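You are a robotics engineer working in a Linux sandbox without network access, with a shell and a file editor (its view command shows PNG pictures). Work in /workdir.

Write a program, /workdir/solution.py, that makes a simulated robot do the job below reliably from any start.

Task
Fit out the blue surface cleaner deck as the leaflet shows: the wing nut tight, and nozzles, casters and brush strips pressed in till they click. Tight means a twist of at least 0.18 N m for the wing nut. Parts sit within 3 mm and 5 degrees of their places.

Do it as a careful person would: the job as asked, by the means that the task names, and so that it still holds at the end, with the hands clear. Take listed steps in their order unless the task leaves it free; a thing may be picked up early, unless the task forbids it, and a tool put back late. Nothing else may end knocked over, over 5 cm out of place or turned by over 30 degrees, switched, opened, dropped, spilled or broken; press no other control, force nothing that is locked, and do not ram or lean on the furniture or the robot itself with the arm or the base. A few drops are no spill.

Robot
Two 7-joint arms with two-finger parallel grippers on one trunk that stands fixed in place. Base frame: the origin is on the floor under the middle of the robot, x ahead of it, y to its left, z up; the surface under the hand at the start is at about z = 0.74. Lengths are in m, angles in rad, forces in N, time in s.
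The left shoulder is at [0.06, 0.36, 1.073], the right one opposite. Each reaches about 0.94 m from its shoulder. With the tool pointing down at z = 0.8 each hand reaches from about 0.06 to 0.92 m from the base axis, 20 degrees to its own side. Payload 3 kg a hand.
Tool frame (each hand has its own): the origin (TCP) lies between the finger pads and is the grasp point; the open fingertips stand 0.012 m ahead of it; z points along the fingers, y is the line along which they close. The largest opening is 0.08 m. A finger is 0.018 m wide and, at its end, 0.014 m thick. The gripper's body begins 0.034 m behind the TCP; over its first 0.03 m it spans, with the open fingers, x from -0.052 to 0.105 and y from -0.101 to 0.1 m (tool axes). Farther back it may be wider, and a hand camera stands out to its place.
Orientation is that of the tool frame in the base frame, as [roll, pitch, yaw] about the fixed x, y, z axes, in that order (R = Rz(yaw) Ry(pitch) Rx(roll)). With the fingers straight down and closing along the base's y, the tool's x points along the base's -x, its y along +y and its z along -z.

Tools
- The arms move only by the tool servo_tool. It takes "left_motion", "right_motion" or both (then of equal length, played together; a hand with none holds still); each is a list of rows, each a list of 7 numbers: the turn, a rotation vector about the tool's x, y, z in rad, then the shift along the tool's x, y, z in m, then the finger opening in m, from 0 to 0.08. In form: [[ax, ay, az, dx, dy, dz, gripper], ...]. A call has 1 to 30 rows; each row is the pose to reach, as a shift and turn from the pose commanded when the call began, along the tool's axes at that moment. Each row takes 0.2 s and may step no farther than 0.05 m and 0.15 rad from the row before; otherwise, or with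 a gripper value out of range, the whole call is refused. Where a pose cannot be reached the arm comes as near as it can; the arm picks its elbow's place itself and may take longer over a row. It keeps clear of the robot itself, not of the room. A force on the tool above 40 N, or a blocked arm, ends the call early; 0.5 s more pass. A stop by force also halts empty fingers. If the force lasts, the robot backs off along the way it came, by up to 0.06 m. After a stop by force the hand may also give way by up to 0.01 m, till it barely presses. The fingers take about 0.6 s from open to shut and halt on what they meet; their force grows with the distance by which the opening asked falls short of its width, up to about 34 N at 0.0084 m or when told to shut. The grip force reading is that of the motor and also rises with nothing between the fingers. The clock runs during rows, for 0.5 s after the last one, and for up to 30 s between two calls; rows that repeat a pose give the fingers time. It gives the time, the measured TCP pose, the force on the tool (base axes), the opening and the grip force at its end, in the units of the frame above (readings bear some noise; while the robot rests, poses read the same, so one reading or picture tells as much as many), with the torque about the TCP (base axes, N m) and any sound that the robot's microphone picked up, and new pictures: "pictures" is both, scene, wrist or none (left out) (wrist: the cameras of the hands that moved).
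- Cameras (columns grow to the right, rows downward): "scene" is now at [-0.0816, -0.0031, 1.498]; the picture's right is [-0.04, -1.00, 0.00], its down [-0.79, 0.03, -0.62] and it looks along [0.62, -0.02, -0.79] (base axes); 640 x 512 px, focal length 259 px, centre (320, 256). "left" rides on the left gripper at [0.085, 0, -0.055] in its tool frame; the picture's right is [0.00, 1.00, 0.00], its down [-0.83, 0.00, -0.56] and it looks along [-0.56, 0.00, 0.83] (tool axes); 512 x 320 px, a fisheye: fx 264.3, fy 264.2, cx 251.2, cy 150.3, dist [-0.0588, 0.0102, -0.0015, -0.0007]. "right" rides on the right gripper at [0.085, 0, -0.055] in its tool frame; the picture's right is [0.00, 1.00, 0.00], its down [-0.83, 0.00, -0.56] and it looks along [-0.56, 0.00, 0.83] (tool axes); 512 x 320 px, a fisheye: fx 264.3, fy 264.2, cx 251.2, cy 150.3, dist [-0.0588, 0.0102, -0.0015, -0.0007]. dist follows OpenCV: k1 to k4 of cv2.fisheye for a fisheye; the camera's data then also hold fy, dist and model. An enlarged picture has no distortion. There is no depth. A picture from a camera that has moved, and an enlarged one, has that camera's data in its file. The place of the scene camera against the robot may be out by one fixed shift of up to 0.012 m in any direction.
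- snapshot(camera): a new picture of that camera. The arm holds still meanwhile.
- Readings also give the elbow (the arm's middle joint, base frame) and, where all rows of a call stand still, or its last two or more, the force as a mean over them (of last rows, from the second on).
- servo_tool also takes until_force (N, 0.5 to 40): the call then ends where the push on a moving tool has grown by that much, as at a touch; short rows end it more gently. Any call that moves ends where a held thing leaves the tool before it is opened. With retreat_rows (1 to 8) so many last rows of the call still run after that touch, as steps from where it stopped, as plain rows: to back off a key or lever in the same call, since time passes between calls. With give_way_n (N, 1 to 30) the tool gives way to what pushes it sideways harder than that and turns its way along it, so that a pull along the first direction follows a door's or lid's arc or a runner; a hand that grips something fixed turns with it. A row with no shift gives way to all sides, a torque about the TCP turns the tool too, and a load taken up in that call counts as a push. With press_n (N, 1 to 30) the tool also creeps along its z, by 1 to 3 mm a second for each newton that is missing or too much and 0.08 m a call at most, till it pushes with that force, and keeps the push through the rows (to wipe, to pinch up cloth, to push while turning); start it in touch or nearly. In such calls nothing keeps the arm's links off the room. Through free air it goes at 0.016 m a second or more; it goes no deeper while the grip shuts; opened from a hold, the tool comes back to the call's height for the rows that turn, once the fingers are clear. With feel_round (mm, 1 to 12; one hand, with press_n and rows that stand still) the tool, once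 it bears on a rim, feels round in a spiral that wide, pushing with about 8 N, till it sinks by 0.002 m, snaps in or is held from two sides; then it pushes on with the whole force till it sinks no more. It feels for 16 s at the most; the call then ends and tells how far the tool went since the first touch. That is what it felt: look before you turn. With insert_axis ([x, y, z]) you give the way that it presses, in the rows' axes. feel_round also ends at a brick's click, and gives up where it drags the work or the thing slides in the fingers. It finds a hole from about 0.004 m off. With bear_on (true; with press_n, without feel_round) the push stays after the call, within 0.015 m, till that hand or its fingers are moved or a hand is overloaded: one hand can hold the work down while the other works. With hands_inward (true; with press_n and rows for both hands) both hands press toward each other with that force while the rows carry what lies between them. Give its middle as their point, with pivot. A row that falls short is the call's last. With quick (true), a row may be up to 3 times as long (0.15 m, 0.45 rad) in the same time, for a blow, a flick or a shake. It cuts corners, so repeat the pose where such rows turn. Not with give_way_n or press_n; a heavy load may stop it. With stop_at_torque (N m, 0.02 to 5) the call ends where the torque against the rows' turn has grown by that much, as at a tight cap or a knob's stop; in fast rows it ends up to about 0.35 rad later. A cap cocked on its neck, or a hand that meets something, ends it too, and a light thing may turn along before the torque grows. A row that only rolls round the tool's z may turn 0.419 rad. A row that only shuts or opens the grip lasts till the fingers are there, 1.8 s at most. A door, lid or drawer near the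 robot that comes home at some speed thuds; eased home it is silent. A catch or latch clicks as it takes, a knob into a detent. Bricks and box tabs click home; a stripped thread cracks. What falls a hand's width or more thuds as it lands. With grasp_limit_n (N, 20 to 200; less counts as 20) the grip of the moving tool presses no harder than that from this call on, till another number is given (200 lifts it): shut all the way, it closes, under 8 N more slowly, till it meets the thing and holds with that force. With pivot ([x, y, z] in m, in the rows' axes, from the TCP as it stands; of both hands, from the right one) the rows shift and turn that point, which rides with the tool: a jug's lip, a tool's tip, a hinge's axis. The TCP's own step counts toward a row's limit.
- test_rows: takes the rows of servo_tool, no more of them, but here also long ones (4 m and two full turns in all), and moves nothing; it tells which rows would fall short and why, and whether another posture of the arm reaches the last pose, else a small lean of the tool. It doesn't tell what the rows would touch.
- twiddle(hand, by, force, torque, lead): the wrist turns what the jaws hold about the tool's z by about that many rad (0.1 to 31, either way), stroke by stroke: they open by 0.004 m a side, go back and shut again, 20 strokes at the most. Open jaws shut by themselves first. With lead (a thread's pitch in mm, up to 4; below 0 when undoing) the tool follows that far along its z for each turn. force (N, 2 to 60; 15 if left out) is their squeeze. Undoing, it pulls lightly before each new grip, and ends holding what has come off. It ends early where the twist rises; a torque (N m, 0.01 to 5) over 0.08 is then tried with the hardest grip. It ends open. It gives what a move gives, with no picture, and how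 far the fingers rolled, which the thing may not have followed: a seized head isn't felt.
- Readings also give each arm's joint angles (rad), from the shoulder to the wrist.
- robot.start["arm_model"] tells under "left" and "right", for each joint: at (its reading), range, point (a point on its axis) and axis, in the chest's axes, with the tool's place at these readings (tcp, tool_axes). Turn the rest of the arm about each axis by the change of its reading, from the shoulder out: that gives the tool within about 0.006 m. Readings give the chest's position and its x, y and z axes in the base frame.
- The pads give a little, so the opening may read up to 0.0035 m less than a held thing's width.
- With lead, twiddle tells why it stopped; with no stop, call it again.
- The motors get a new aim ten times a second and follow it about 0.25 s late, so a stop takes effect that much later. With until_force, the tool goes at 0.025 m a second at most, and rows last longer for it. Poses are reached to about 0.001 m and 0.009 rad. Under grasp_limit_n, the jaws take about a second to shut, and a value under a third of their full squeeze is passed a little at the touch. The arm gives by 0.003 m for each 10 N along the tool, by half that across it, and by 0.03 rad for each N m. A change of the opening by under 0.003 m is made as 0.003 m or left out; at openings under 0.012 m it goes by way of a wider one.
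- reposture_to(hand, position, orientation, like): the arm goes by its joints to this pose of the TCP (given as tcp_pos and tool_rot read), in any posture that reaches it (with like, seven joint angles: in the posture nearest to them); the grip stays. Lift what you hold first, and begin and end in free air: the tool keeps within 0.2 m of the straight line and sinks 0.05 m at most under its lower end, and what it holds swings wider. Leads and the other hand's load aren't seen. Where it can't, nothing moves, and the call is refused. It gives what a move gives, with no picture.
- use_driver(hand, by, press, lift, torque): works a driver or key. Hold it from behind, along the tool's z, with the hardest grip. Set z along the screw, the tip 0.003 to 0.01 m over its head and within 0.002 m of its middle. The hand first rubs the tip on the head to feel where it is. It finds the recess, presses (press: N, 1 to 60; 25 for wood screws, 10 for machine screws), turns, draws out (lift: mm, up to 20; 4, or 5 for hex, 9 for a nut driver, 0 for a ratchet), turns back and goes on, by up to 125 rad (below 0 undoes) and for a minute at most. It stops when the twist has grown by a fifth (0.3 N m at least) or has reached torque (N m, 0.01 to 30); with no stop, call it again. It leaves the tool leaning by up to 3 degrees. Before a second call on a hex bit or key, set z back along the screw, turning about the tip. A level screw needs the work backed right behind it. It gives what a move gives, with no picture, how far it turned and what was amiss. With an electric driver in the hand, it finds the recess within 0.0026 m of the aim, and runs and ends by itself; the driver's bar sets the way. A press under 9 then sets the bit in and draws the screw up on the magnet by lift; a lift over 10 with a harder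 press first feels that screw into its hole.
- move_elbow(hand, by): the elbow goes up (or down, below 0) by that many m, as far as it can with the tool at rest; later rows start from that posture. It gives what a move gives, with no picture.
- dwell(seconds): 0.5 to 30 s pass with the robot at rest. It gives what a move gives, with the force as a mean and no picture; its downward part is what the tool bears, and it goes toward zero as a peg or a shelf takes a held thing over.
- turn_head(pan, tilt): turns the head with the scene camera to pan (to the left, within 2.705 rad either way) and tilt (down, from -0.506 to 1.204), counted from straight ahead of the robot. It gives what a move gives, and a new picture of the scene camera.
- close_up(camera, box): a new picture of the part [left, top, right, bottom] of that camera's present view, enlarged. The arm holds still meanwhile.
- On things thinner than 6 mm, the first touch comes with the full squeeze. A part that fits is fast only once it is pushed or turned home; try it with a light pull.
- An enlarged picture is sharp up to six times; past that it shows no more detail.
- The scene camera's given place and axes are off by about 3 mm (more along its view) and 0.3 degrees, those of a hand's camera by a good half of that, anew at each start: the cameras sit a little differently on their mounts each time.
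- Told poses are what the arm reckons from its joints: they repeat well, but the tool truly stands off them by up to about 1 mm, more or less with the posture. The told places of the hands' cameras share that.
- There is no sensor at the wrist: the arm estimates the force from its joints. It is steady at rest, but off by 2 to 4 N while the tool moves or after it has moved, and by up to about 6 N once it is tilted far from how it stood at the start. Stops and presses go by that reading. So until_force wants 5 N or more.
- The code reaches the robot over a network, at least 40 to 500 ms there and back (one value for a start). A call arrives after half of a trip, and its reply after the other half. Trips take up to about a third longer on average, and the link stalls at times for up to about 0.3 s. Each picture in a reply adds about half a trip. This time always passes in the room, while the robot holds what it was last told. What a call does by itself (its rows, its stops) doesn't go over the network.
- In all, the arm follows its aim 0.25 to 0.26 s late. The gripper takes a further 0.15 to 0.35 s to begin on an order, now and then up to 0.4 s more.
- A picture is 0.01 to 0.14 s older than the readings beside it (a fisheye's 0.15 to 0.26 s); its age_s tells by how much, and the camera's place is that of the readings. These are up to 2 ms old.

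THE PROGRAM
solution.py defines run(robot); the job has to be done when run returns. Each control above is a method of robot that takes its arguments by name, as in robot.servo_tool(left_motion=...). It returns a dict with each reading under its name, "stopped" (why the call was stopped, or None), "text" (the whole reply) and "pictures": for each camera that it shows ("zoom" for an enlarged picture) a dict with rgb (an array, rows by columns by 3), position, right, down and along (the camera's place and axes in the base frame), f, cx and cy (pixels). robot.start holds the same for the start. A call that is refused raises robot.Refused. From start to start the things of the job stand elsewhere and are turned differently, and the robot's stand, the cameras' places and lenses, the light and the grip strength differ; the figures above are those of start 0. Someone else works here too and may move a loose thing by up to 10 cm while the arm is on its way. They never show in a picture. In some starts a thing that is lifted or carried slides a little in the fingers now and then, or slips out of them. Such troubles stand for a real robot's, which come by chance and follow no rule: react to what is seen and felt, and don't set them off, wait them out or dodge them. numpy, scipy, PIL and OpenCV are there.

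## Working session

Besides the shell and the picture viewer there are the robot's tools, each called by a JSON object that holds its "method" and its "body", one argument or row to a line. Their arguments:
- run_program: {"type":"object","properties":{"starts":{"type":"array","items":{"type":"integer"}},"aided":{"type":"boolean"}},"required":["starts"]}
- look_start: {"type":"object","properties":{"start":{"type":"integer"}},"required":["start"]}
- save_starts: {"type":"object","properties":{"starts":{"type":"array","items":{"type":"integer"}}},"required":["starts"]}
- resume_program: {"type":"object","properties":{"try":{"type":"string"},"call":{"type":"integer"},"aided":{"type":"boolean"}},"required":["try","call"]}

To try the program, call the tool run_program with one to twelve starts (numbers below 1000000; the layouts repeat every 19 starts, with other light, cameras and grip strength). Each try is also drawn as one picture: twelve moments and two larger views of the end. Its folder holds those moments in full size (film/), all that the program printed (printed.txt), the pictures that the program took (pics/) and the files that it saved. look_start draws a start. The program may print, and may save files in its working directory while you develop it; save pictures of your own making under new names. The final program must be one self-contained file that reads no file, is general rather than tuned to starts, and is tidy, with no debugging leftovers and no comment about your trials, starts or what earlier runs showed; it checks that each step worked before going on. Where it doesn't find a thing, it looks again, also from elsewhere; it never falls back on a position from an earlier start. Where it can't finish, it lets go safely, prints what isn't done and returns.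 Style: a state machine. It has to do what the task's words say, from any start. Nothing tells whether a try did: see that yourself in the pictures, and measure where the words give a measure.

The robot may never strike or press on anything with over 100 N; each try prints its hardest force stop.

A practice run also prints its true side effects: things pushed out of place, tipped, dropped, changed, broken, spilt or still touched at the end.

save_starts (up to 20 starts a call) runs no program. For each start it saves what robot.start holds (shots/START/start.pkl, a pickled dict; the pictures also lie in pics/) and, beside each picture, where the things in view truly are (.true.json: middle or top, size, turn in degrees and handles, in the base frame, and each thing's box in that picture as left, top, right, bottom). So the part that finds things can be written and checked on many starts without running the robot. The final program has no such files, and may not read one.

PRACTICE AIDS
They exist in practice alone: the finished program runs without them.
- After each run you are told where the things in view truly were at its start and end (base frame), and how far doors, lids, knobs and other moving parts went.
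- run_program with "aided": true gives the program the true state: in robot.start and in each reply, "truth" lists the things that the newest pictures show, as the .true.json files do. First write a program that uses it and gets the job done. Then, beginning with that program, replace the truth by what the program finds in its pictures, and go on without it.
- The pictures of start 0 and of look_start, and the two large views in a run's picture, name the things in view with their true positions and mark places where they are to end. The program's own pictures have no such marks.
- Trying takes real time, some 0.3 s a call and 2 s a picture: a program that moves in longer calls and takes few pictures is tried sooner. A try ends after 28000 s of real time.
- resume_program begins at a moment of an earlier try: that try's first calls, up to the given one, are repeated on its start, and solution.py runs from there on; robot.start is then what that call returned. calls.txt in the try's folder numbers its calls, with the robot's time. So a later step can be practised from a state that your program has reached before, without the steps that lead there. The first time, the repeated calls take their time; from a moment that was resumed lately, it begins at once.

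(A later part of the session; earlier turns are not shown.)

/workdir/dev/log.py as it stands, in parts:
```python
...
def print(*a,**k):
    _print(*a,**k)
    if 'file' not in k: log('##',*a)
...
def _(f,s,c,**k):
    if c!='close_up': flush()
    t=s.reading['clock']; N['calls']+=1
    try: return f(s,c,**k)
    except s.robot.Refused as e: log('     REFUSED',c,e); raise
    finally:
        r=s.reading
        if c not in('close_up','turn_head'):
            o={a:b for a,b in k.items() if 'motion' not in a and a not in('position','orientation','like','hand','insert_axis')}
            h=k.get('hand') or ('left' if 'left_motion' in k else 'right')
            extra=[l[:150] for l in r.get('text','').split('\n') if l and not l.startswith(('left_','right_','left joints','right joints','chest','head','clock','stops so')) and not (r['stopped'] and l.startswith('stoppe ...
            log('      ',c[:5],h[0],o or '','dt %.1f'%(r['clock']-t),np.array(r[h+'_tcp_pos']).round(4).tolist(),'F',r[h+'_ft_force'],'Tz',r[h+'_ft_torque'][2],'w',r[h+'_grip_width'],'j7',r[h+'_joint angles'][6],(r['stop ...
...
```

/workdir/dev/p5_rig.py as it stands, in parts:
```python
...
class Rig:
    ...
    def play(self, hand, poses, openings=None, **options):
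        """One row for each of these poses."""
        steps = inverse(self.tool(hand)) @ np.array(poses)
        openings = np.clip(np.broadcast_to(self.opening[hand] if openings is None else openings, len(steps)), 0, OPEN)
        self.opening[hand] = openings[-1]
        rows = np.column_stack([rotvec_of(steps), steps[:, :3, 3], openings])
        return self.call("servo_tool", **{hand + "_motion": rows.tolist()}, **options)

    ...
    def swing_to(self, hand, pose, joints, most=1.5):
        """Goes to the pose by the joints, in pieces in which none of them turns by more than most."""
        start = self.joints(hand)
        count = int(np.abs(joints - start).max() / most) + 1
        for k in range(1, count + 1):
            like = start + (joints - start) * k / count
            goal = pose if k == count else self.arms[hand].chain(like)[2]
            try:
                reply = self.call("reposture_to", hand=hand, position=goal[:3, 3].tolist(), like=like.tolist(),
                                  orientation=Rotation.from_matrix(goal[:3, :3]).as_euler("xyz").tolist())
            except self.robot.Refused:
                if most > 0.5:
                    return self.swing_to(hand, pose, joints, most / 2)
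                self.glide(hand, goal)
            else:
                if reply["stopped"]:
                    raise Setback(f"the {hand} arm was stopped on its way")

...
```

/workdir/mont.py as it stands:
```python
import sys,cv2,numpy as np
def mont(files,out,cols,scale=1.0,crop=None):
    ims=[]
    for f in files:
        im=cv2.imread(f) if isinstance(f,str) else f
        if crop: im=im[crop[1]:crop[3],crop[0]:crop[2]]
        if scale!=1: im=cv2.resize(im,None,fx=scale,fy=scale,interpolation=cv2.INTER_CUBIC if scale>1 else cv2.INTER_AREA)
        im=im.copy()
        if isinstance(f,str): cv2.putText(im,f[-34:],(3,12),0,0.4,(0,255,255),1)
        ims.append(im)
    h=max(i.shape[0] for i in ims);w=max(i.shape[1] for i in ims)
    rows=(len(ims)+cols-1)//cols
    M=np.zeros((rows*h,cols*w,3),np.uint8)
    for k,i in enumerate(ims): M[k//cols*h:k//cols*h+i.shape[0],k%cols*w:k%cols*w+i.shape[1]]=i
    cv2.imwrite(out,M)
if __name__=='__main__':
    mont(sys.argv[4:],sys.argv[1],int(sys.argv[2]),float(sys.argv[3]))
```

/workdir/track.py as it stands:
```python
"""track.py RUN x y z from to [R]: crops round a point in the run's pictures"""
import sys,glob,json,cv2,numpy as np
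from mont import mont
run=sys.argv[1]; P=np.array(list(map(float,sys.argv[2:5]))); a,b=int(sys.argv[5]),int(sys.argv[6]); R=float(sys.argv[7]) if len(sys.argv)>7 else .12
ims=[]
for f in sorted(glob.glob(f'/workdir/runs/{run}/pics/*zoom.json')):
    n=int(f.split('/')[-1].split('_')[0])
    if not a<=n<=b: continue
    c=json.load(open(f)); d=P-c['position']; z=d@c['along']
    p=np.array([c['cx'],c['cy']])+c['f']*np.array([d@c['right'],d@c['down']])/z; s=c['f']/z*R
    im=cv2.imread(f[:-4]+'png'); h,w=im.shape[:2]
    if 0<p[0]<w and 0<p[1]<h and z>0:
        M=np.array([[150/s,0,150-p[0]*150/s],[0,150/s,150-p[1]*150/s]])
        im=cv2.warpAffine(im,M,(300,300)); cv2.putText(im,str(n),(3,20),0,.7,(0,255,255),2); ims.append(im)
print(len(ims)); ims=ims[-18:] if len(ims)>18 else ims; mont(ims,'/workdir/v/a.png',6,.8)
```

View /workdir/runs/068_start1008/film.png

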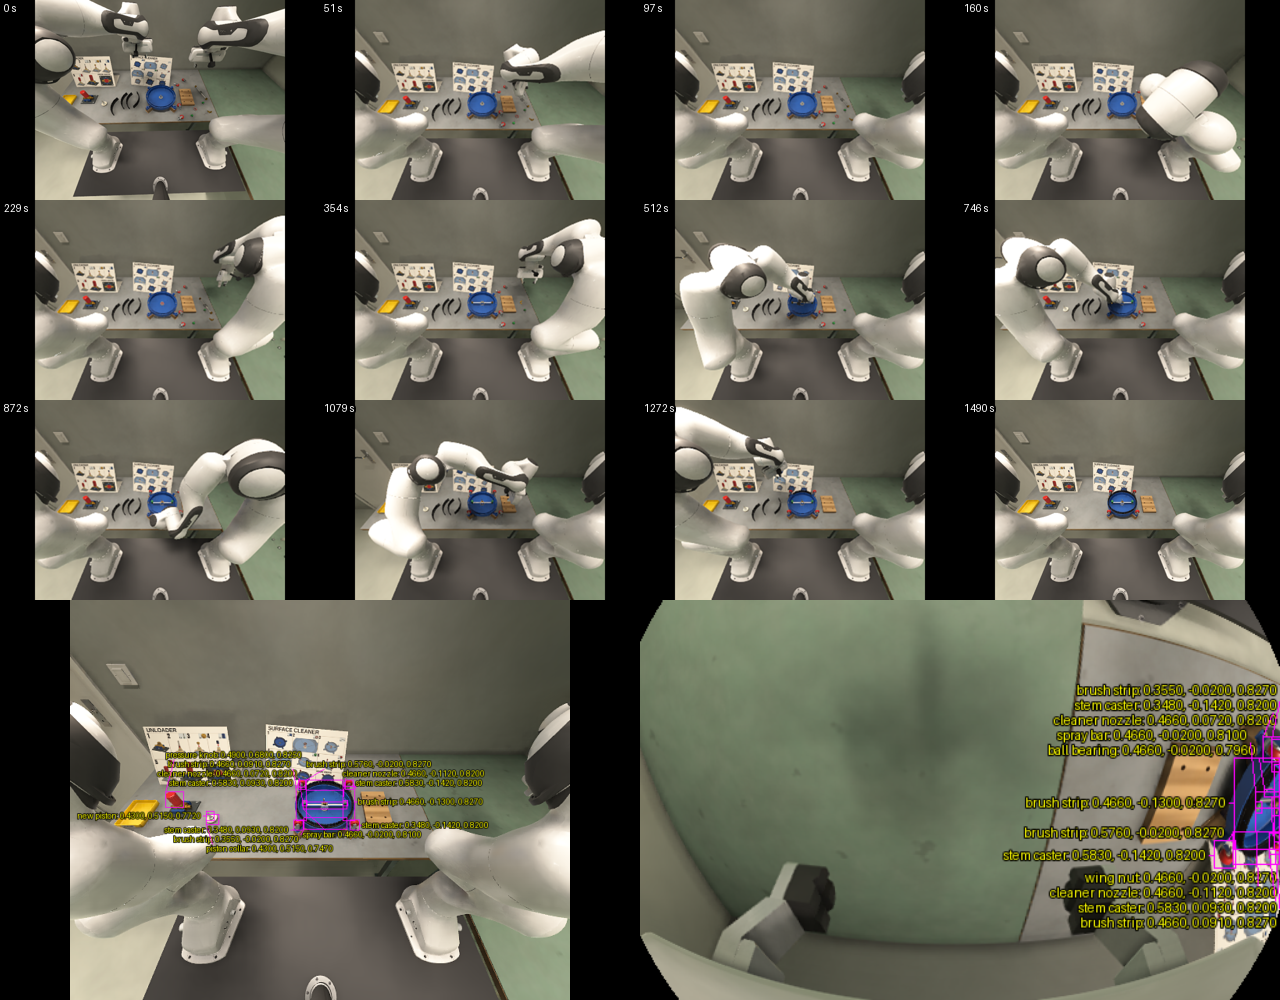

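```bash
cd /workdir; sed -n 1,32p solution.py; grep -n "#" solution.py | grep -v "\-\-\-\-\-\-" | cut -c1-150; grep -n -i "open(\|pickle\|truth\|debug\|trial\|start [0-9]\|imwrite\|\.save\|print(" solution.py | cut -c1-140; awk 'length>135' solution.py | wc -l; python - <<'E'
import ast,re,collections
src=open('solution.py').read(); t=ast.parse(src)
names=collections.Counter(re.findall(r'[A-Za-z_]\w*',src))
defs=[n.name for n in ast.walk(t) if isinstance(n,(ast.FunctionDef,ast.ClassDef))]
tops=[x.id for n in t.body if isinstance(n,ast.Assign) for tg in n.targets for x in ast.walk(tg) if isinstance(x,ast.Name)]
imps=[a.asname or a.name for n in t.body if isinstance(n,(ast.Import,ast.ImportFrom)) for a in n.names]
print('unused:',[d for d in defs+tops+imps if names[d]<2])
E
```

```text
"""Fits out the surface cleaner deck as its leaflet shows.

Order: bearing, spray bar, wing nut, two nozzles, four casters, four brush strips.
Things are found by colour and placed by fitting their shapes to the edges in
enlarged hand camera pictures.  A planner picks grips that clear the bench, and
stands lying parts upright by passing them from one hand to the other.  The job
itself is the state machine in the class Job at the end of the file.

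Lengths are in m, except in the drawings of the shapes, which are in mm.
"""
import contextlib
import functools
import itertools

import cv2
import numpy as np
from scipy.spatial import ConvexHull, cKDTree
from scipy.spatial.distance import cdist
from scipy.spatial.transform import Rotation

MM = 0.001
DEG = np.pi / 180
X, Y, Z = np.eye(3)
TABLE = 0.74
HANDS = ("right", "left")
OTHER = {"left": "right", "right": "left"}


# ---------------------------------------------------------------- poses

def frame(rot=None, pos=(0, 0, 0)):
    pose = np.eye(4)
408:# Ranges of hue, saturation and lightness; the bench has lightness 1.
1139:# Boxes in the tool frame, in mm: x from, to; y from, to; z from, to; the margin to keep.  The hand is the
1140:# same on both sides of y = 0.  The first three are a finger, whose y counts from the face of its pad.
790:            trial = Rotation.from_rotvec(1.5 * turns / norm(paint).max()).as_matrix() @ rots, middles + shifts
791:            misses = misfit(*trial)
793:            rots[better], middles[better], misfits[better] = trial[0][better], trial[1][better], misses[better]
1573:                trial = np.clip(knobs + spread * chance.standard_normal(5) * (chance.random(5) < 0.6), -1, 1)
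1574:                room, knobs = max((room, knobs), (self.tight_grip(part, grip, trial)[0], trial), key=lambda pair: pair[0])
2161:                print(f"{state.__name__}: {trouble}")
2737:        print(f"{self.step.kind} fitted")
2818:                    print(trouble)
2823:        print("not done: " + ", ".join(missing) if missing else "all parts are fitted")
2828:            print(trouble)
0
unused: []grep: warning: stray \ before -
grep: warning: stray \ before -
grep: warning: stray \ before -
grep: warning: stray \ before -
grep: warning: stray \ before -
```

{"method": "run_program", "body": {
  "starts": [1011,1012,1013,1014,1015,1016]
}}

```text
start 1011: the program ran to its end; ended at 1597 s after 725 calls; force stops 0; side effects: none; picture: runs/069_start1011/film.png
truly, at the start (base frame, m): ball bearing middle [0.555, -0.495, 0.744], turned 97.0 degrees; spray bar middle [0.73, -0.445, 0.749], turned 0.0 degrees; wing nut middle [0.583, -0.399, 0.747], turned 152.0 degrees; cleaner nozzle middle [0.525, -0.338, 0.75], turned -58.0 degrees; cleaner nozzle middle [0.518, -0.152, 0.75], turned -149.0 degrees; stem caster middle [0.922, -0.308, 0.753], turned 8.0 degrees; stem caster middle [0.539, -0.271, 0.753], turned 172.0 degrees; stem caster middle [0.712, -0.514, 0.753], turned 48.0 degrees; stem caster middle [0.736, -0.415, 0.753], turned -140.0 degrees; brush strip middle [0.661, 0.117, 0.758], turned -7.0 degrees; brush strip middle [0.71, 0.188, 0.758], turned 0.0 degrees; brush strip middle [0.667, 0.263, 0.758], turned 10.0 degrees; brush strip middle [0.753, 0.378, 0.758], turned -12.0 degrees; cleaner deck middle [0.715, -0.07, 0.79], turned -90.0 degrees; parts block middle [0.74, -0.325, 0.751], turned -101.0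 degrees; new piston middle [0.68, 0.465, 0.772], turned -90.0 degrees
truly, at the end (base frame, m): ball bearing middle [0.715, -0.07, 0.796], turned -136.0 degrees; spray bar middle [0.715, -0.07, 0.81], turned -90.0 degrees; wing nut middle [0.715, -0.07, 0.827], turned 126.0 degrees; cleaner nozzle middle [0.715, 0.022, 0.821], turned -173.0 degrees; cleaner nozzle middle [0.716, -0.162, 0.82], turned 47.0 degrees; stem caster middle [0.598, 0.042, 0.82], turned -90.0 degrees; stem caster middle [0.832, -0.193, 0.82], turned -90.0 degrees; stem caster middle [0.833, 0.042, 0.82], turned -89.0 degrees; stem caster middle [0.598, -0.192, 0.82], turned -90.0 degrees; brush strip middle [0.604, -0.07, 0.827], turned 90.0 degrees; brush strip middle [0.715, 0.04, 0.827], turned -1.0 degrees; brush strip middle [0.715, -0.181, 0.827], turned 180.0 degrees; brush strip middle [0.826, -0.071, 0.827], turned -90.0 degrees; ceramic plunger middle [0.285, -0.99, 0.76], turned -180.0 degrees; ceramic plunger middle [0.343, -0.99, 0.76], turned -180.0 degrees
bearing fitted
bar fitted
nut fitted
nozzle fitted
nozzle fitted
caster fitted
caster fitted
caster fitted
hand_over: the caster does not show as it should in the right hand
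caster fitted
strip fitted
strip fitted
seat: the strip has slipped out of the left hand
hand_over: the strip has slid in the fingers
strip fitted
pick: the fingers did not get hold of the strip
strip fitted
all parts are fitted

start 1012: the program ran to its end; ended at 1392 s after 694 calls; force stops 2, the hardest at 40 N; side effects: none; picture: runs/069_start1012/film.png
truly, at the start (base frame, m): ball bearing middle [0.407, -0.548, 0.744], turned -68.0 degrees; spray bar middle [0.53, -0.495, 0.749], turned 0.0 degrees; wing nut middle [0.333, -0.282, 0.747], turned -13.0 degrees; cleaner nozzle middle [0.58, -0.456, 0.75], turned -47.0 degrees; cleaner nozzle middle [0.683, -0.524, 0.75], turned 132.0 degrees; stem caster middle [0.73, -0.363, 0.753], turned 75.0 degrees; stem caster middle [0.488, -0.559, 0.753], turned -25.0 degrees; stem caster middle [0.7, -0.442, 0.753], turned 104.0 degrees; stem caster middle [0.491, -0.293, 0.753], turned 91.0 degrees; brush strip middle [0.539, 0.058, 0.758], turned 1.0 degrees; brush strip middle [0.498, 0.125, 0.758], turned 2.0 degrees; brush strip middle [0.51, 0.188, 0.758], turned 0.0 degrees; brush strip middle [0.588, 0.28, 0.758], turned 178.0 degrees; parts block middle [0.545, -0.375, 0.751], turned -90.0 degrees; cleaner deck middle [0.515, -0.12, 0.79], turned -90.0 degrees
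truly, at the end (base frame, m): ball bearing middle [0.516, -0.12, 0.796], turned -10.0 degrees; spray bar middle [0.516, -0.12, 0.81], turned 90.0 degrees; wing nut middle [0.515, -0.12, 0.827], turned 58.0 degrees; cleaner nozzle middle [0.516, -0.028, 0.82], turned 29.0 degrees; cleaner nozzle middle [0.516, -0.212, 0.82], turned -45.0 degrees; stem caster middle [0.398, -0.243, 0.82], turned -90.0 degrees; stem caster middle [0.633, -0.008, 0.82], turned -90.0 degrees; stem caster middle [0.633, -0.242, 0.82], turned -90.0 degrees; stem caster middle [0.398, -0.008, 0.82], turned -90.0 degrees; brush strip middle [0.405, -0.12, 0.827], turned 90.0 degrees; brush strip middle [0.515, -0.231, 0.827], turned -179.0 degrees; brush strip middle [0.515, -0.01, 0.827], turned 0.0 degrees; brush strip middle [0.626, -0.12, 0.827], turned -90.0 degrees; pressure knob middle [0.54, 0.58, 0.825], turned -90.0 degrees; scrap tray middle [0.51, 0.78, 0.753], turned -90.0 degrees; new piston middle [0.48, 0.415, 0.772], turned -90.0 degrees
bearing fitted
bar fitted
pick: the fingers did not get hold of the nut
pick: the left hand did not get where it was sent
pick: the left hand did not get where it was sent
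pick: the left hand did not get where it was sent
pick: the right hand did not get where it was sent
drag: the right arm was stopped on its way
pick: the right hand did not get where it was sent
nut fitted
nozzle fitted
nozzle fitted
caster fitted
caster fitted
caster fitted
caster fitted
strip fitted
strip fitted
strip fitted
strip fitted
all parts are fitted

start 1013: the program ran to its end; ended at 1804 s after 791 calls; force stops 0; side effects: none; picture: runs/069_start1013/film.png
truly, at the start (base frame, m): ball bearing middle [0.477, -0.12, 0.744], turned -83.0 degrees; spray bar middle [0.623, -0.471, 0.749], turned 62.0 degrees; wing nut middle [0.516, -0.215, 0.747], turned 177.0 degrees; cleaner nozzle middle [0.851, -0.247, 0.75], turned 119.0 degrees; cleaner nozzle middle [0.519, -0.364, 0.75], turned -137.0 degrees; stem caster middle [0.547, -0.307, 0.753], turned -81.0 degrees; stem caster middle [0.522, -0.434, 0.753], turned -11.0 degrees; stem caster middle [0.662, -0.354, 0.753], turned 85.0 degrees; stem caster middle [0.69, -0.197, 0.753], turned -123.0 degrees; brush strip middle [0.714, 0.161, 0.758], turned 2.0 degrees; brush strip middle [0.677, 0.232, 0.758], turned 3.0 degrees; brush strip middle [0.636, 0.31, 0.758], turned -1.0 degrees; brush strip middle [0.702, 0.407, 0.758], turned -168.0 degrees; parts block middle [0.695, -0.275, 0.751], turned -90.0 degrees; cleaner deck middle [0.665, -0.02, 0.79], turned -90.0 degrees
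truly, at the end (base frame, m): ball bearing middle [0.665, -0.02, 0.796], turned -54.0 degrees; spray bar middle [0.665, -0.02, 0.81], turned 90.0 degrees; wing nut middle [0.665, -0.02, 0.827], turned 21.0 degrees; cleaner nozzle middle [0.665, -0.112, 0.821], turned 128.0 degrees; cleaner nozzle middle [0.665, 0.072, 0.82], turned -137.0 degrees; stem caster middle [0.782, -0.143, 0.82], turned -89.0 degrees; stem caster middle [0.783, 0.092, 0.82], turned -90.0 degrees; stem caster middle [0.547, -0.142, 0.82], turned -90.0 degrees; stem caster middle [0.548, 0.093, 0.82], turned -89.0 degrees; brush strip middle [0.554, -0.02, 0.827], turned 90.0 degrees; brush strip middle [0.665, -0.131, 0.827], turned -180.0 degrees; brush strip middle [0.665, 0.09, 0.827], turned -1.0 degrees; brush strip middle [0.776, -0.02, 0.827], turned -90.0 degrees; ceramic plunger middle [0.293, -0.94, 0.76], turned -180.0 degrees; ceramic plunger middle [0.351, -0.94, 0.76], turned -180.0 degrees; ceramic plunger middle [0.235, -0.94, 0.76], turned -180.0 degrees
bearing fitted
bar fitted
hand_over: the nut has slid in the fingers
nut fitted
hand_over: the nozzle has slid in the fingers
nozzle fitted
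nozzle fitted
caster fitted
caster fitted
caster fitted
caster fitted
strip fitted
seat: the strip does not show as it should in the left hand
strip fitted
pick: the strip has slipped out of the left hand
pick: the strip has slipped out of the left hand
pick: the strip has slipped out of the left hand
hand_over: the strip has slipped out of the left hand
strip fitted
strip fitted
all parts are fitted

start 1014: the program ran to its end; ended at 1291 s after 636 calls; force stops 0; side effects: none; picture: runs/069_start1014/film.png
truly, at the start (base frame, m): ball bearing middle [0.58, -0.378, 0.744], turned -90.0 degrees; spray bar middle [0.402, -0.455, 0.749], turned -157.0 degrees; wing nut middle [0.304, -0.188, 0.747], turned 30.0 degrees; cleaner nozzle middle [0.635, -0.291, 0.75], turned 117.0 degrees; cleaner nozzle middle [0.298, -0.252, 0.75], turned -172.0 degrees; stem caster middle [0.337, -0.323, 0.753], turned -86.0 degrees; stem caster middle [0.391, -0.204, 0.753], turned -63.0 degrees; stem caster middle [0.65, -0.084, 0.753], turned 89.0 degrees; stem caster middle [0.653, -0.224, 0.753], turned -66.0 degrees; brush strip middle [0.368, 0.174, 0.758], turned -12.0 degrees; brush strip middle [0.47, 0.438, 0.758], turned -11.0 degrees; brush strip middle [0.355, 0.26, 0.758], turned -2.0 degrees; brush strip middle [0.435, 0.351, 0.758], turned -7.0 degrees; parts block middle [0.495, -0.275, 0.751], turned -90.0 degrees; cleaner deck middle [0.465, -0.02, 0.79], turned -90.0 degrees; leaflet middle [0.817, 0.025, 0.873], turned -87.0 degrees
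truly, at the end (base frame, m): ball bearing middle [0.465, -0.02, 0.796], turned -120.0 degrees; spray bar middle [0.465, -0.021, 0.81], turned -90.0 degrees; wing nut middle [0.465, -0.021, 0.827], turned 25.0 degrees; cleaner nozzle middle [0.465, -0.113, 0.82], turned -149.0 degrees; cleaner nozzle middle [0.465, 0.071, 0.82], turned 180.0 degrees; stem caster middle [0.582, 0.092, 0.82], turned -90.0 degrees; stem caster middle [0.347, -0.143, 0.82], turned -90.0 degrees; stem caster middle [0.348, 0.092, 0.82], turned -90.0 degrees; stem caster middle [0.582, -0.143, 0.82], turned -90.0 degrees; brush strip middle [0.354, -0.02, 0.827], turned 90.0 degrees; brush strip middle [0.465, 0.09, 0.827], turned 0.0 degrees; brush strip middle [0.576, -0.021, 0.827], turned -90.0 degrees; brush strip middle [0.465, -0.131, 0.827], turned 180.0 degrees; pressure knob middle [0.49, 0.68, 0.825], turned -90.0 degrees; new piston middle [0.43, 0.515, 0.772], turned -90.0 degrees; piston collar middle [0.43, 0.515, 0.747], turned -90.0 degrees
bearing fitted
bar fitted
pick: the nut lies otherwise than it seemed
pick: the right arm finds no clear way
pick: the nut lies otherwise than it seemed
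nut fitted
nozzle fitted
nozzle fitted
caster fitted
caster fitted
caster fitted
caster fitted
strip fitted
strip fitted
strip fitted
seat: the strip has slid in the fingers
strip fitted
all parts are fitted

start 1015: the program ran to its end; ended at 1451 s after 654 calls; force stops 0; side effects: none; picture: runs/069_start1015/film.png
truly, at the start (base frame, m): ball bearing middle [0.577, -0.212, 0.744], turned 34.0 degrees; spray bar middle [0.486, -0.471, 0.749], turned 150.0 degrees; wing nut middle [0.442, -0.1, 0.747], turned -35.0 degrees; cleaner nozzle middle [0.459, -0.256, 0.75], turned 42.0 degrees; cleaner nozzle middle [0.839, -0.403, 0.75], turned 74.0 degrees; stem caster middle [0.514, -0.36, 0.753], turned -179.0 degrees; stem caster middle [0.431, -0.372, 0.753], turned 88.0 degrees; stem caster middle [0.849, -0.305, 0.753], turned -32.0 degrees; stem caster middle [0.67, -0.433, 0.753], turned -85.0 degrees; brush strip middle [0.585, 0.128, 0.758], turned -3.0 degrees; brush strip middle [0.61, 0.188, 0.758], turned 0.0 degrees; brush strip middle [0.61, 0.238, 0.758], turned 0.0 degrees; brush strip middle [0.649, 0.361, 0.758], turned 0.0 degrees; parts block middle [0.645, -0.325, 0.751], turned -90.0 degrees; cleaner deck middle [0.615, -0.07, 0.79], turned -90.0 degrees
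truly, at the end (base frame, m): ball bearing middle [0.616, -0.069, 0.796], turned 159.0 degrees; spray bar middle [0.616, -0.069, 0.81], turned -91.0 degrees; wing nut middle [0.615, -0.07, 0.827], turned 36.0 degrees; cleaner nozzle middle [0.614, -0.161, 0.82], turned -75.0 degrees; cleaner nozzle middle [0.617, 0.022, 0.821], turned 150.0 degrees; stem caster middle [0.498, 0.043, 0.82], turned -91.0 degrees; stem caster middle [0.733, -0.192, 0.82], turned -91.0 degrees; stem caster middle [0.498, -0.192, 0.82], turned -90.0 degrees; stem caster middle [0.733, 0.043, 0.82], turned -91.0 degrees; brush strip middle [0.505, -0.07, 0.827], turned 89.0 degrees; brush strip middle [0.726, -0.07, 0.827], turned -90.0 degrees; brush strip middle [0.616, 0.041, 0.827], turned 0.0 degrees; brush strip middle [0.615, -0.18, 0.827], turned 179.0 degrees; pressure knob middle [0.64, 0.63, 0.825], turned -90.0 degrees; ceramic plunger middle [0.301, -0.99, 0.76], turned -180.0 degrees; ceramic plunger middle [0.243, -0.99, 0.76], turned -180.0 degrees
bearing fitted
bar fitted
pick: the nut lies otherwise than it seemed
nut fitted
nozzle fitted
nozzle fitted
caster fitted
caster fitted
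pick: the caster has slipped out of the right hand
caster fitted
caster fitted
strip fitted
strip fitted
pick: the strip has slipped out of the left hand
strip fitted
strip fitted
all parts are fitted

start 1016: the program ran to its end; ended at 1300 s after 576 calls; force stops 0; side effects: none; picture: runs/069_start1016/film.png
truly, at the start (base frame, m): ball bearing middle [0.331, -0.091, 0.744], turned 106.0 degrees; spray bar middle [0.56, -0.383, 0.749], turned -2.0 degrees; wing nut middle [0.405, -0.261, 0.747], turned 89.0 degrees; cleaner nozzle middle [0.361, -0.239, 0.75], turned -69.0 degrees; cleaner nozzle middle [0.705, -0.327, 0.75], turned 41.0 degrees; stem caster middle [0.391, -0.402, 0.753], turned 170.0 degrees; stem caster middle [0.499, -0.187, 0.753], turned -81.0 degrees; stem caster middle [0.689, -0.218, 0.753], turned 15.0 degrees; stem caster middle [0.424, -0.194, 0.753], turned 100.0 degrees; brush strip middle [0.559, 0.173, 0.758], turned 5.0 degrees; brush strip middle [0.51, 0.238, 0.758], turned 0.0 degrees; brush strip middle [0.527, 0.318, 0.758], turned -7.0 degrees; brush strip middle [0.475, 0.404, 0.758], turned -180.0 degrees; cleaner deck middle [0.515, -0.02, 0.79], turned -90.0 degrees; parts block middle [0.545, -0.275, 0.751], turned -90.0 degrees; new piston middle [0.48, 0.515, 0.772], turned -90.0 degrees
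truly, at the end (base frame, m): ball bearing middle [0.516, -0.02, 0.796], turned 91.0 degrees; spray bar middle [0.516, -0.02, 0.81], turned 90.0 degrees; wing nut middle [0.515, -0.02, 0.827], turned 180.0 degrees; cleaner nozzle middle [0.516, 0.072, 0.82], turned 163.0 degrees; cleaner nozzle middle [0.516, -0.112, 0.82], turned 11.0 degrees; stem caster middle [0.633, 0.092, 0.82], turned -90.0 degrees; stem caster middle [0.398, -0.142, 0.82], turned -90.0 degrees; stem caster middle [0.398, 0.093, 0.82], turned -90.0 degrees; stem caster middle [0.633, -0.142, 0.82], turned -90.0 degrees; brush strip middle [0.405, -0.02, 0.827], turned 90.0 degrees; brush strip middle [0.515, 0.091, 0.827], turned -1.0 degrees; brush strip middle [0.626, -0.02, 0.827], turned -90.0 degrees; brush strip middle [0.515, -0.131, 0.827], turned -180.0 degrees; pressure knob middle [0.54, 0.68, 0.825], turned -90.0 degrees; new piston middle [0.48, 0.515, 0.772], turned -90.0 degrees; piston collar middle [0.48, 0.515, 0.747], turned -90.0 degrees
bearing fitted
pick: the bar is not where it was
bar fitted
nut fitted
nozzle fitted
nozzle fitted
caster fitted
caster fitted
caster fitted
caster fitted
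strip fitted
strip fitted
strip fitted
seat: the strip has slid in the fingers
strip fitted
all parts are fitted
```

```bash
cd /workdir; cmp solution.py runs/069_start1012/solution.py && cmp solution.py runs/068_start1001/solution.py && echo same; grep -c "slipped out" runs/06[89]_start*/printed.txt | tr '\n' ' '; echo; grep -i -n "stop\|force" runs/069_start1012/calls.txt | head; python track.py 069_start1012 0.333 -0.282 0.747 95 230
```

```text
same
runs/068_start1001/printed.txt:1 runs/068_start1006/printed.txt:1 runs/068_start1007/printed.txt:3 runs/068_start1008/printed.txt:1 runs/068_start1009/printed.txt:0 runs/068_start1010/printed.txt:1 runs/069_start1011/printed.txt:1 runs/069_start1012/printed.txt:0 runs/069_start1013/printed.txt:4 runs/069_start1014/printed.txt:0 runs/069_start1015/printed.txt:2 runs/069_start1016/printed.txt:0 
4
```

View /workdir/v/a.png

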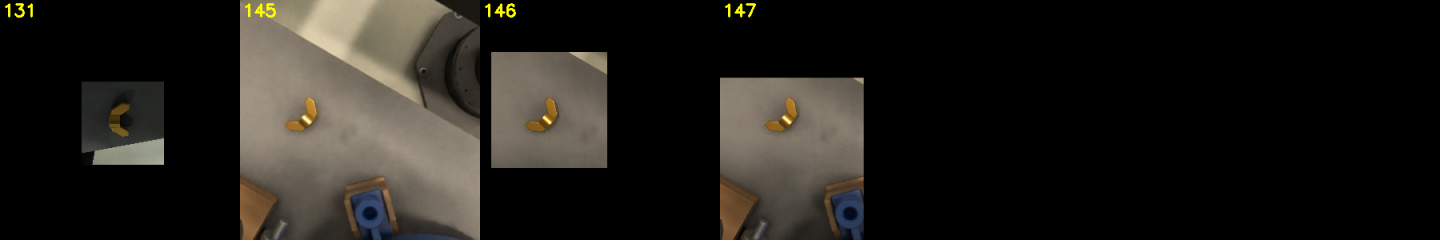

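```bash
cd /workdir; sed -n '125,215p' runs/069_start1012/calls.txt | cut -c1-60 | sed 's/servo_tool/sv/; s/reposture_to/rp/; s/close_up/cu/; s/ s / /' | tr '\n' '|'; echo; ls runs/069_start1012/pics | grep json | sed -n '60,110p' | tr '\n' ' '; sed -n '/^class Pilot/,$p' dev/p8_bench.py
```

```text
125 251.0 sv|126 254.8 rp|127 256.7 rp|128 258.7 rp|129 261.2 sv|130 261.9 sv|131 264.3 sv|132 265.0 sv|133 267.0 sv|134 267.9 sv|135 275.9 rp|136 278.8 rp|137 280.5 sv|138 283.4 rp|139 285.8 rp|140 288.3 sv|141 288.4 cu|142 290.7 sv|143 307.4 sv|144 310.4 rp|145 311.5 rp|146 317.8 sv|147 324.2 sv|148 326.7 rp|149 329.0 rp|150 331.4 rp|151 333.4 sv|152 336.4 rp|153 339.5 rp|154 342.0 sv|155 343.8 sv|156 343.8 cu|157 345.9 sv|158 347.6 sv|159 348.7 sv|160 350.5 sv|161 359.6 sv|162 362.3 rp|163 364.1 sv|164 365.0 sv|165 367.1 sv|166 368.3 sv|167 369.9 sv|168 372.3 sv|169 373.8 rp|170 374.8 sv|171 376.1 sv|172 376.2 cu|173 376.3 cu|174 381.2 sv|175 383.3 rp|176 385.1 sv|177 385.1 cu|178 386.8 sv|179 388.5 sv|180 389.8 sv|181 391.6 sv|182 395.3 sv|183 398.1 rp|184 399.1 sv|185 400.4 sv|186 403.0 rp|187 405.0 rp|188 405.9 sv|189 406.0 cu|190 406.1 cu|191 408.2 cu|192 409.6 sv|193 411.5 sv|194 412.7 sv|195 413.7 sv|196 415.4 sv|197 418.2 rp|198 420.3 rp|199 421.3 sv|200 421.3 cu|201 424.3 rp|202 426.3 rp|203 427.6 sv|204 427.7 cu|205 427.8 cu|206 429.2 sv|207 430.8 sv|208 432.5 sv|209 434.1 sv|210 435.4 sv|211 436.6 sv|212 436.6 cu|213 438.7 sv|214 440.8 rp|215 443.1 rp|
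249_zoom.json 250_zoom.json 257_zoom.json 266_zoom.json 301_zoom.json 302_zoom.json 310_zoom.json 324_zoom.json 325_zoom.json 326_zoom.json 335_zoom.json 337_zoom.json 338_zoom.json 356_zoom.json 368_zoom.json 369_zoom.json 370_zoom.json 379_zoom.json 383_zoom.json 384_zoom.json 400_zoom.json 413_zoom.json 414_zoom.json 415_zoom.json 425_zoom.json 429_zoom.json 430_zoom.json 448_zoom.json 463_zoom.json 464_zoom.json 465_zoom.json 474_zoom.json 478_zoom.json 479_zoom.json 495_zoom.json 515_zoom.json 516_zoom.json 520_zoom.json 532_zoom.json 533_zoom.json 534_zoom.json 544_zoom.json 548_zoom.json 549_zoom.json 565_zoom.json 580_zoom.json 581_zoom.json 586_zoom.json 599_zoom.json 600_zoom.json 601_zoom.json class Pilot:
    """Takes a hand and its load from place to place, clear of everything.

    It keeps a list of the poses at which a hand has failed, so that they are not planned again.
    """

    def __init__(self, rig, bench):
        self.rig, self.bench, self.failed = rig, bench, []

    def meeting_point(self):
        return [np.clip(self.bench.middle[0] - 0.06, 0.45, 0.56), 0, GATE]

    def room(self, hand):
        return Room(TABLE, [thing.cloud() for thing in self.bench.things] + self.rig.clouds(OTHER[hand]))

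    def clearance(self, hand, room, tool):
        clearance, load = room.hand_room(tool, self.rig.width(hand)), self.rig.loads.get(hand)
        if load:
            cloud = carry(tool @ inverse(load.grip.pose), load.thing.shape.cloud[::4])
            clearance = min(clearance, room.gap(cloud) - 2 * MM, cloud[:, 2].min() - TABLE)
        return clearance

    def follow(self, hand, room, start, joints, goal, margin=-0.02):
        """The posture at the end of the straight way to the goal, if that is clear and within reach."""
        distance, angle = gap_between(start, goal)
        count = int(max(distance / 0.02, angle / 0.15)) + 1
        least = min(self.clearance(hand, room, start), self.clearance(hand, room, goal), 7 * MM) - 1.5 * MM
        for k in range(1, count + 1):
            tool = blend(start, goal, k / count)
            (joints,), (reached,) = self.rig.arms[hand].track(joints[None], tool, margin)
            if not reached or self.clearance(hand, room, tool) < least:
                return None
        return joints

    def gates(self, hand, room, pose, joints, margin=-0.02):
        """Ways from the pose out into free air: the poses on the way, and the posture at the last one.

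        A load is not held high near the bench's front edge, if there is a wide way in from it.
        """
        home = unit((self.rig.arms[hand].shoulder - pose[:3, 3]) * [1, 1, 0])
        ways = [(higher, backed(pose, back), pull)
                for higher, back, pull in itertools.product((0, 0.08), (0, 0.08), (0, 0.06, 0.13, 0.22))]
        ways.append((0, raised(pose, 0.05), -0.08))
        inward = self.bench.middle[0] - 0.05 - pose[0, 3] if hand in self.rig.loads else 0
        if inward > 0.03 and pose[2, 3] < GATE - 0.1:
            corners = [shift(inward, 0, up) @ pose for up in (0.02, 0.06, 0.1)]
            ways[:0] = [(0, corner, 0) for corner in corners
                        if all(self.clearance(hand, room, blend(pose, corner, k / 12)) > 0.018 for k in range(13))]
        for higher, corner, pull in ways:
            gate = shift(*pull * home) @ raised(corner, max(GATE - corner[2, 3], 0) + higher)
            posture = self.follow(hand, room, pose, joints, corner, margin)
            if posture is not None and self.clearance(hand, room, gate) > 0.018:
                posture = self.follow(hand, room, corner, posture, gate, margin)
                if posture is not None:
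                    yield [gate] if alike(corner, pose) else [corner, gate], posture

    def swing_clear(self, hand, room, start, end):
        """Whether the arm can go from one posture to the other by its joints."""
        arm, other = self.rig.arms[hand], OTHER[hand]
        postures = np.linspace(start, end, int(np.abs(end - start).max() / 0.07) + 3)
        tools = arm.chain(postures)[2]
        apart = cKDTree(link_points(self.rig.arms[other], self.rig.joints(other))).query(link_points(arm, postures))[0]
        return (tools[:, 2, 3].min() > min(GATE - 0.07, tools[0, 2, 3] - 3 * MM)
                and apart.min() > min(2 * LINK_RADIUS, apart[[0, -1]].min() - 0.01)
                and room.arm_clear(arm, postures[1:-1]).all()
                and all(self.clearance(hand, room, tool) > 0.012 for tool in tools))

    def vias(self, hand, start, end):
        """Easy postures high over the bench, ever farther from the middle of the direct way."""
        arm, spread = self.rig.arms[hand], np.linspace(0.15, 1, 4000)[:, None]
        postures = (start + end) / 2 + spread * np.random.default_rng(0).standard_normal((len(spread), 7))
        offset = arm.chain(postures)[2][:, :3, 3] - [0.5, 0.1 * arm.side, GATE + 0.12]
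        good = np.all(np.abs(offset) < (0.2, 0.45, 0.12), axis=1) & (arm.room(postures) > 0.2) & (arm.strain(postures) < 2)
        return postures[good][:60]

    def rest(self, hand):
        """The pose and posture in which an arm waits, out of the other's way."""
        arm = self.rig.arms[hand]
        pose = shift(0.3, 0.68 * arm.side, TABLE + 0.34) @ DOWN
        postures = arm.postures(pose)
        return pose, postures[arm.strain(postures).argmin()]

    def travel(self, hand, pose, joints):
        if OTHER[hand] not in self.rig.loads:
            self.park(OTHER[hand])
        self.failed.append((hand, pose))
        self.go(hand, pose, joints)
        self.failed.pop()

    def routes(self, hand, outs, ins):
        """A way out, the postures to swing through, and a way in; the plainest first."""
        pairs = [(outs[a], ins[b]) for a, b in sorted(itertools.product(range(len(outs)), range(len(ins))), key=sum)]
        for (way_out, first), (way_in, last) in pairs[:30]:
            yield way_out, [first, last], way_in
        for (way_out, first), (way_in, last) in pairs[:3]:
            yield from ((way_out, [first, via, last], way_in) for via in self.vias(hand, first, last))

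    def go(self, hand, pose, joints):
        """Goes straight, or out into free air and there by the joints.  With no straight way out, it swings at once."""
        rig, arm = self.rig, self.rig.arms[hand]
        room, here, now = self.room(hand), rig.tool(hand), rig.joints(hand)
        if gap_between(here, pose)[0] < 0.15:
            posture = self.follow(hand, room, here, now, pose)
            if posture is not None and np.abs(posture - joints).max() < 0.5:
                return rig.glide(hand, pose)
        ins = list(self.gates(hand, room, pose, joints))
        for outs in (self.gates(hand, room, here, now), [([here], now)], self.gates(hand, room, here, now, -0.6)):
            for way_out, postures, way_in in self.routes(hand, list(outs), ins):
                if all(self.swing_clear(hand, room, *ends) for ends in zip(postures, postures[1:])):
                    if gap_between(here, way_out[-1])[0] > 5 * MM:
                        rig.glide(hand, *way_out)
                    for via in postures[1:-1]:
                        rig.swing_to(hand, arm.chain(via)[2], via)
                    rig.swing_to(hand, way_in[-1], postures[-1])
                    return rig.glide(hand, *way_in[-2::-1], pose)
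        raise Setback(f"the {hand} arm finds no clear way")

    def park(self, hand):
        pose, joints = self.rest(hand)
        if gap_between(self.rig.tool(hand), pose)[0] > 0.03:
            self.go(hand, pose, joints)

    def aim(self, point, eye):
        """Brings the camera of a free hand to about that eye, looking at the point; tells which hand it is."""
        rig, room, options = self.rig, self.bench.room(), []
        for pull in (0, 0.1, 0.2):
            for hand in (hand for hand in HANDS if hand not in rig.loads):
                arm = rig.arms[hand]
                at = eye + pull * unit((arm.shoulder - eye) * [1, 1, 0])
                for roll in symmetric_turns(30):
                    tool = shift(*at) @ swing(-Z, unit(point - at)) @ roll @ DOWN @ inverse(rig.mount[hand])
                    postures = arm.postures(tool)
                    if len(postures) and room.hand_room(tool, OPEN) > 0.012:
                        costs = arm.strain(postures) + 0.05 * np.sum((postures - rig.joints(hand)) ** 2, axis=1)
                        costs += 99 * ~room.arm_clear(arm, postures) - 1.5 * arm.side * (point - self.bench.middle)[1]
                        options.append((costs.min(), hand, tool, postures[costs.argmin()]))
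            for cost, hand, tool, joints in sorted(options, key=lambda option: option[0])[:1]:
                if cost < 8:
                    self.travel(hand, tool, joints)
                    if rig.opening[hand] < OPEN:
                        rig.stay(hand, opening=OPEN)
                    return hand
        return None
```

View /workdir/runs/069_start1012/film.png

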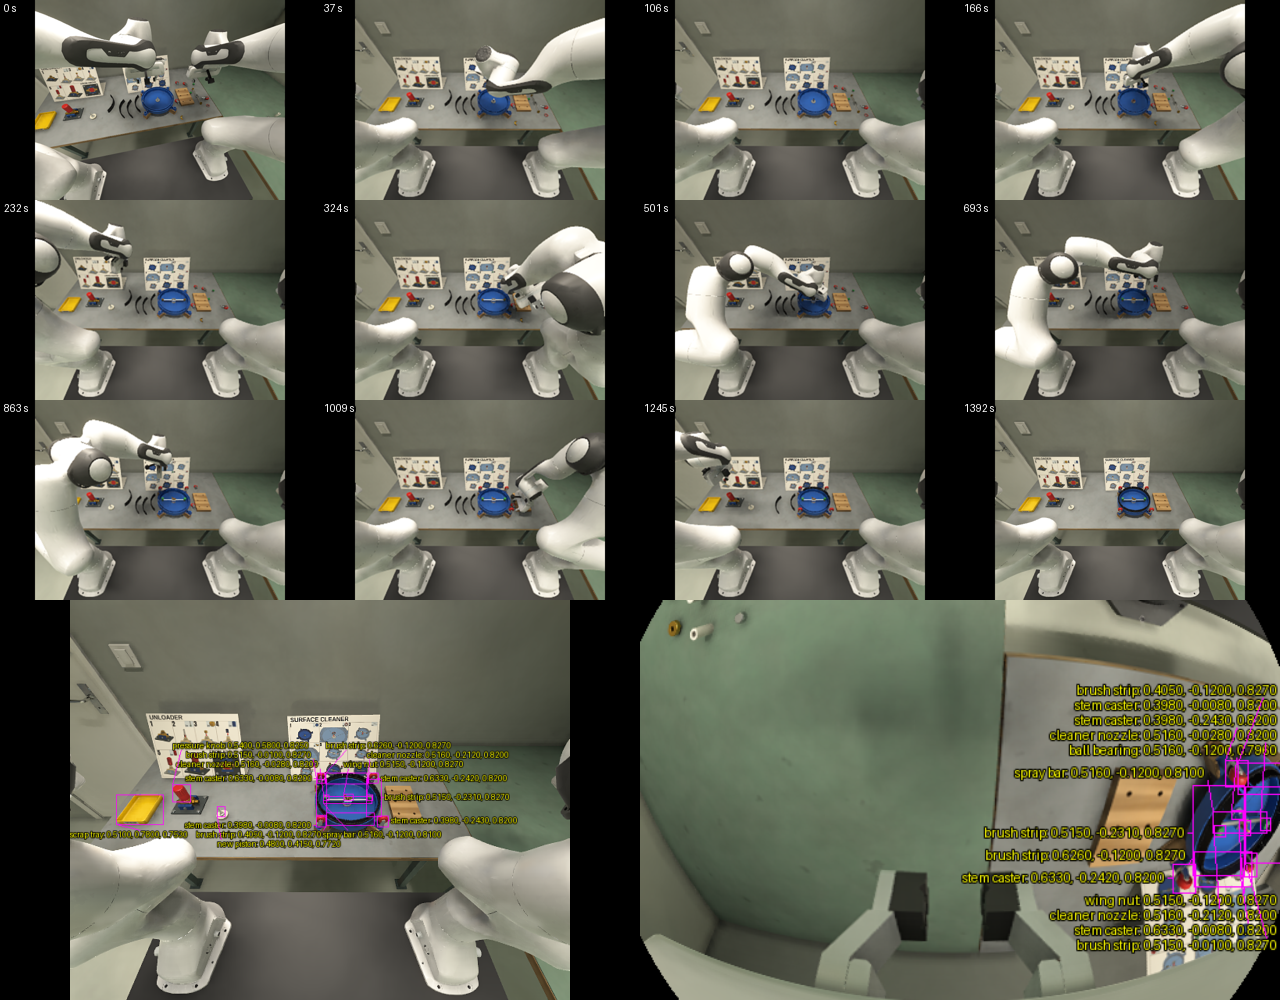

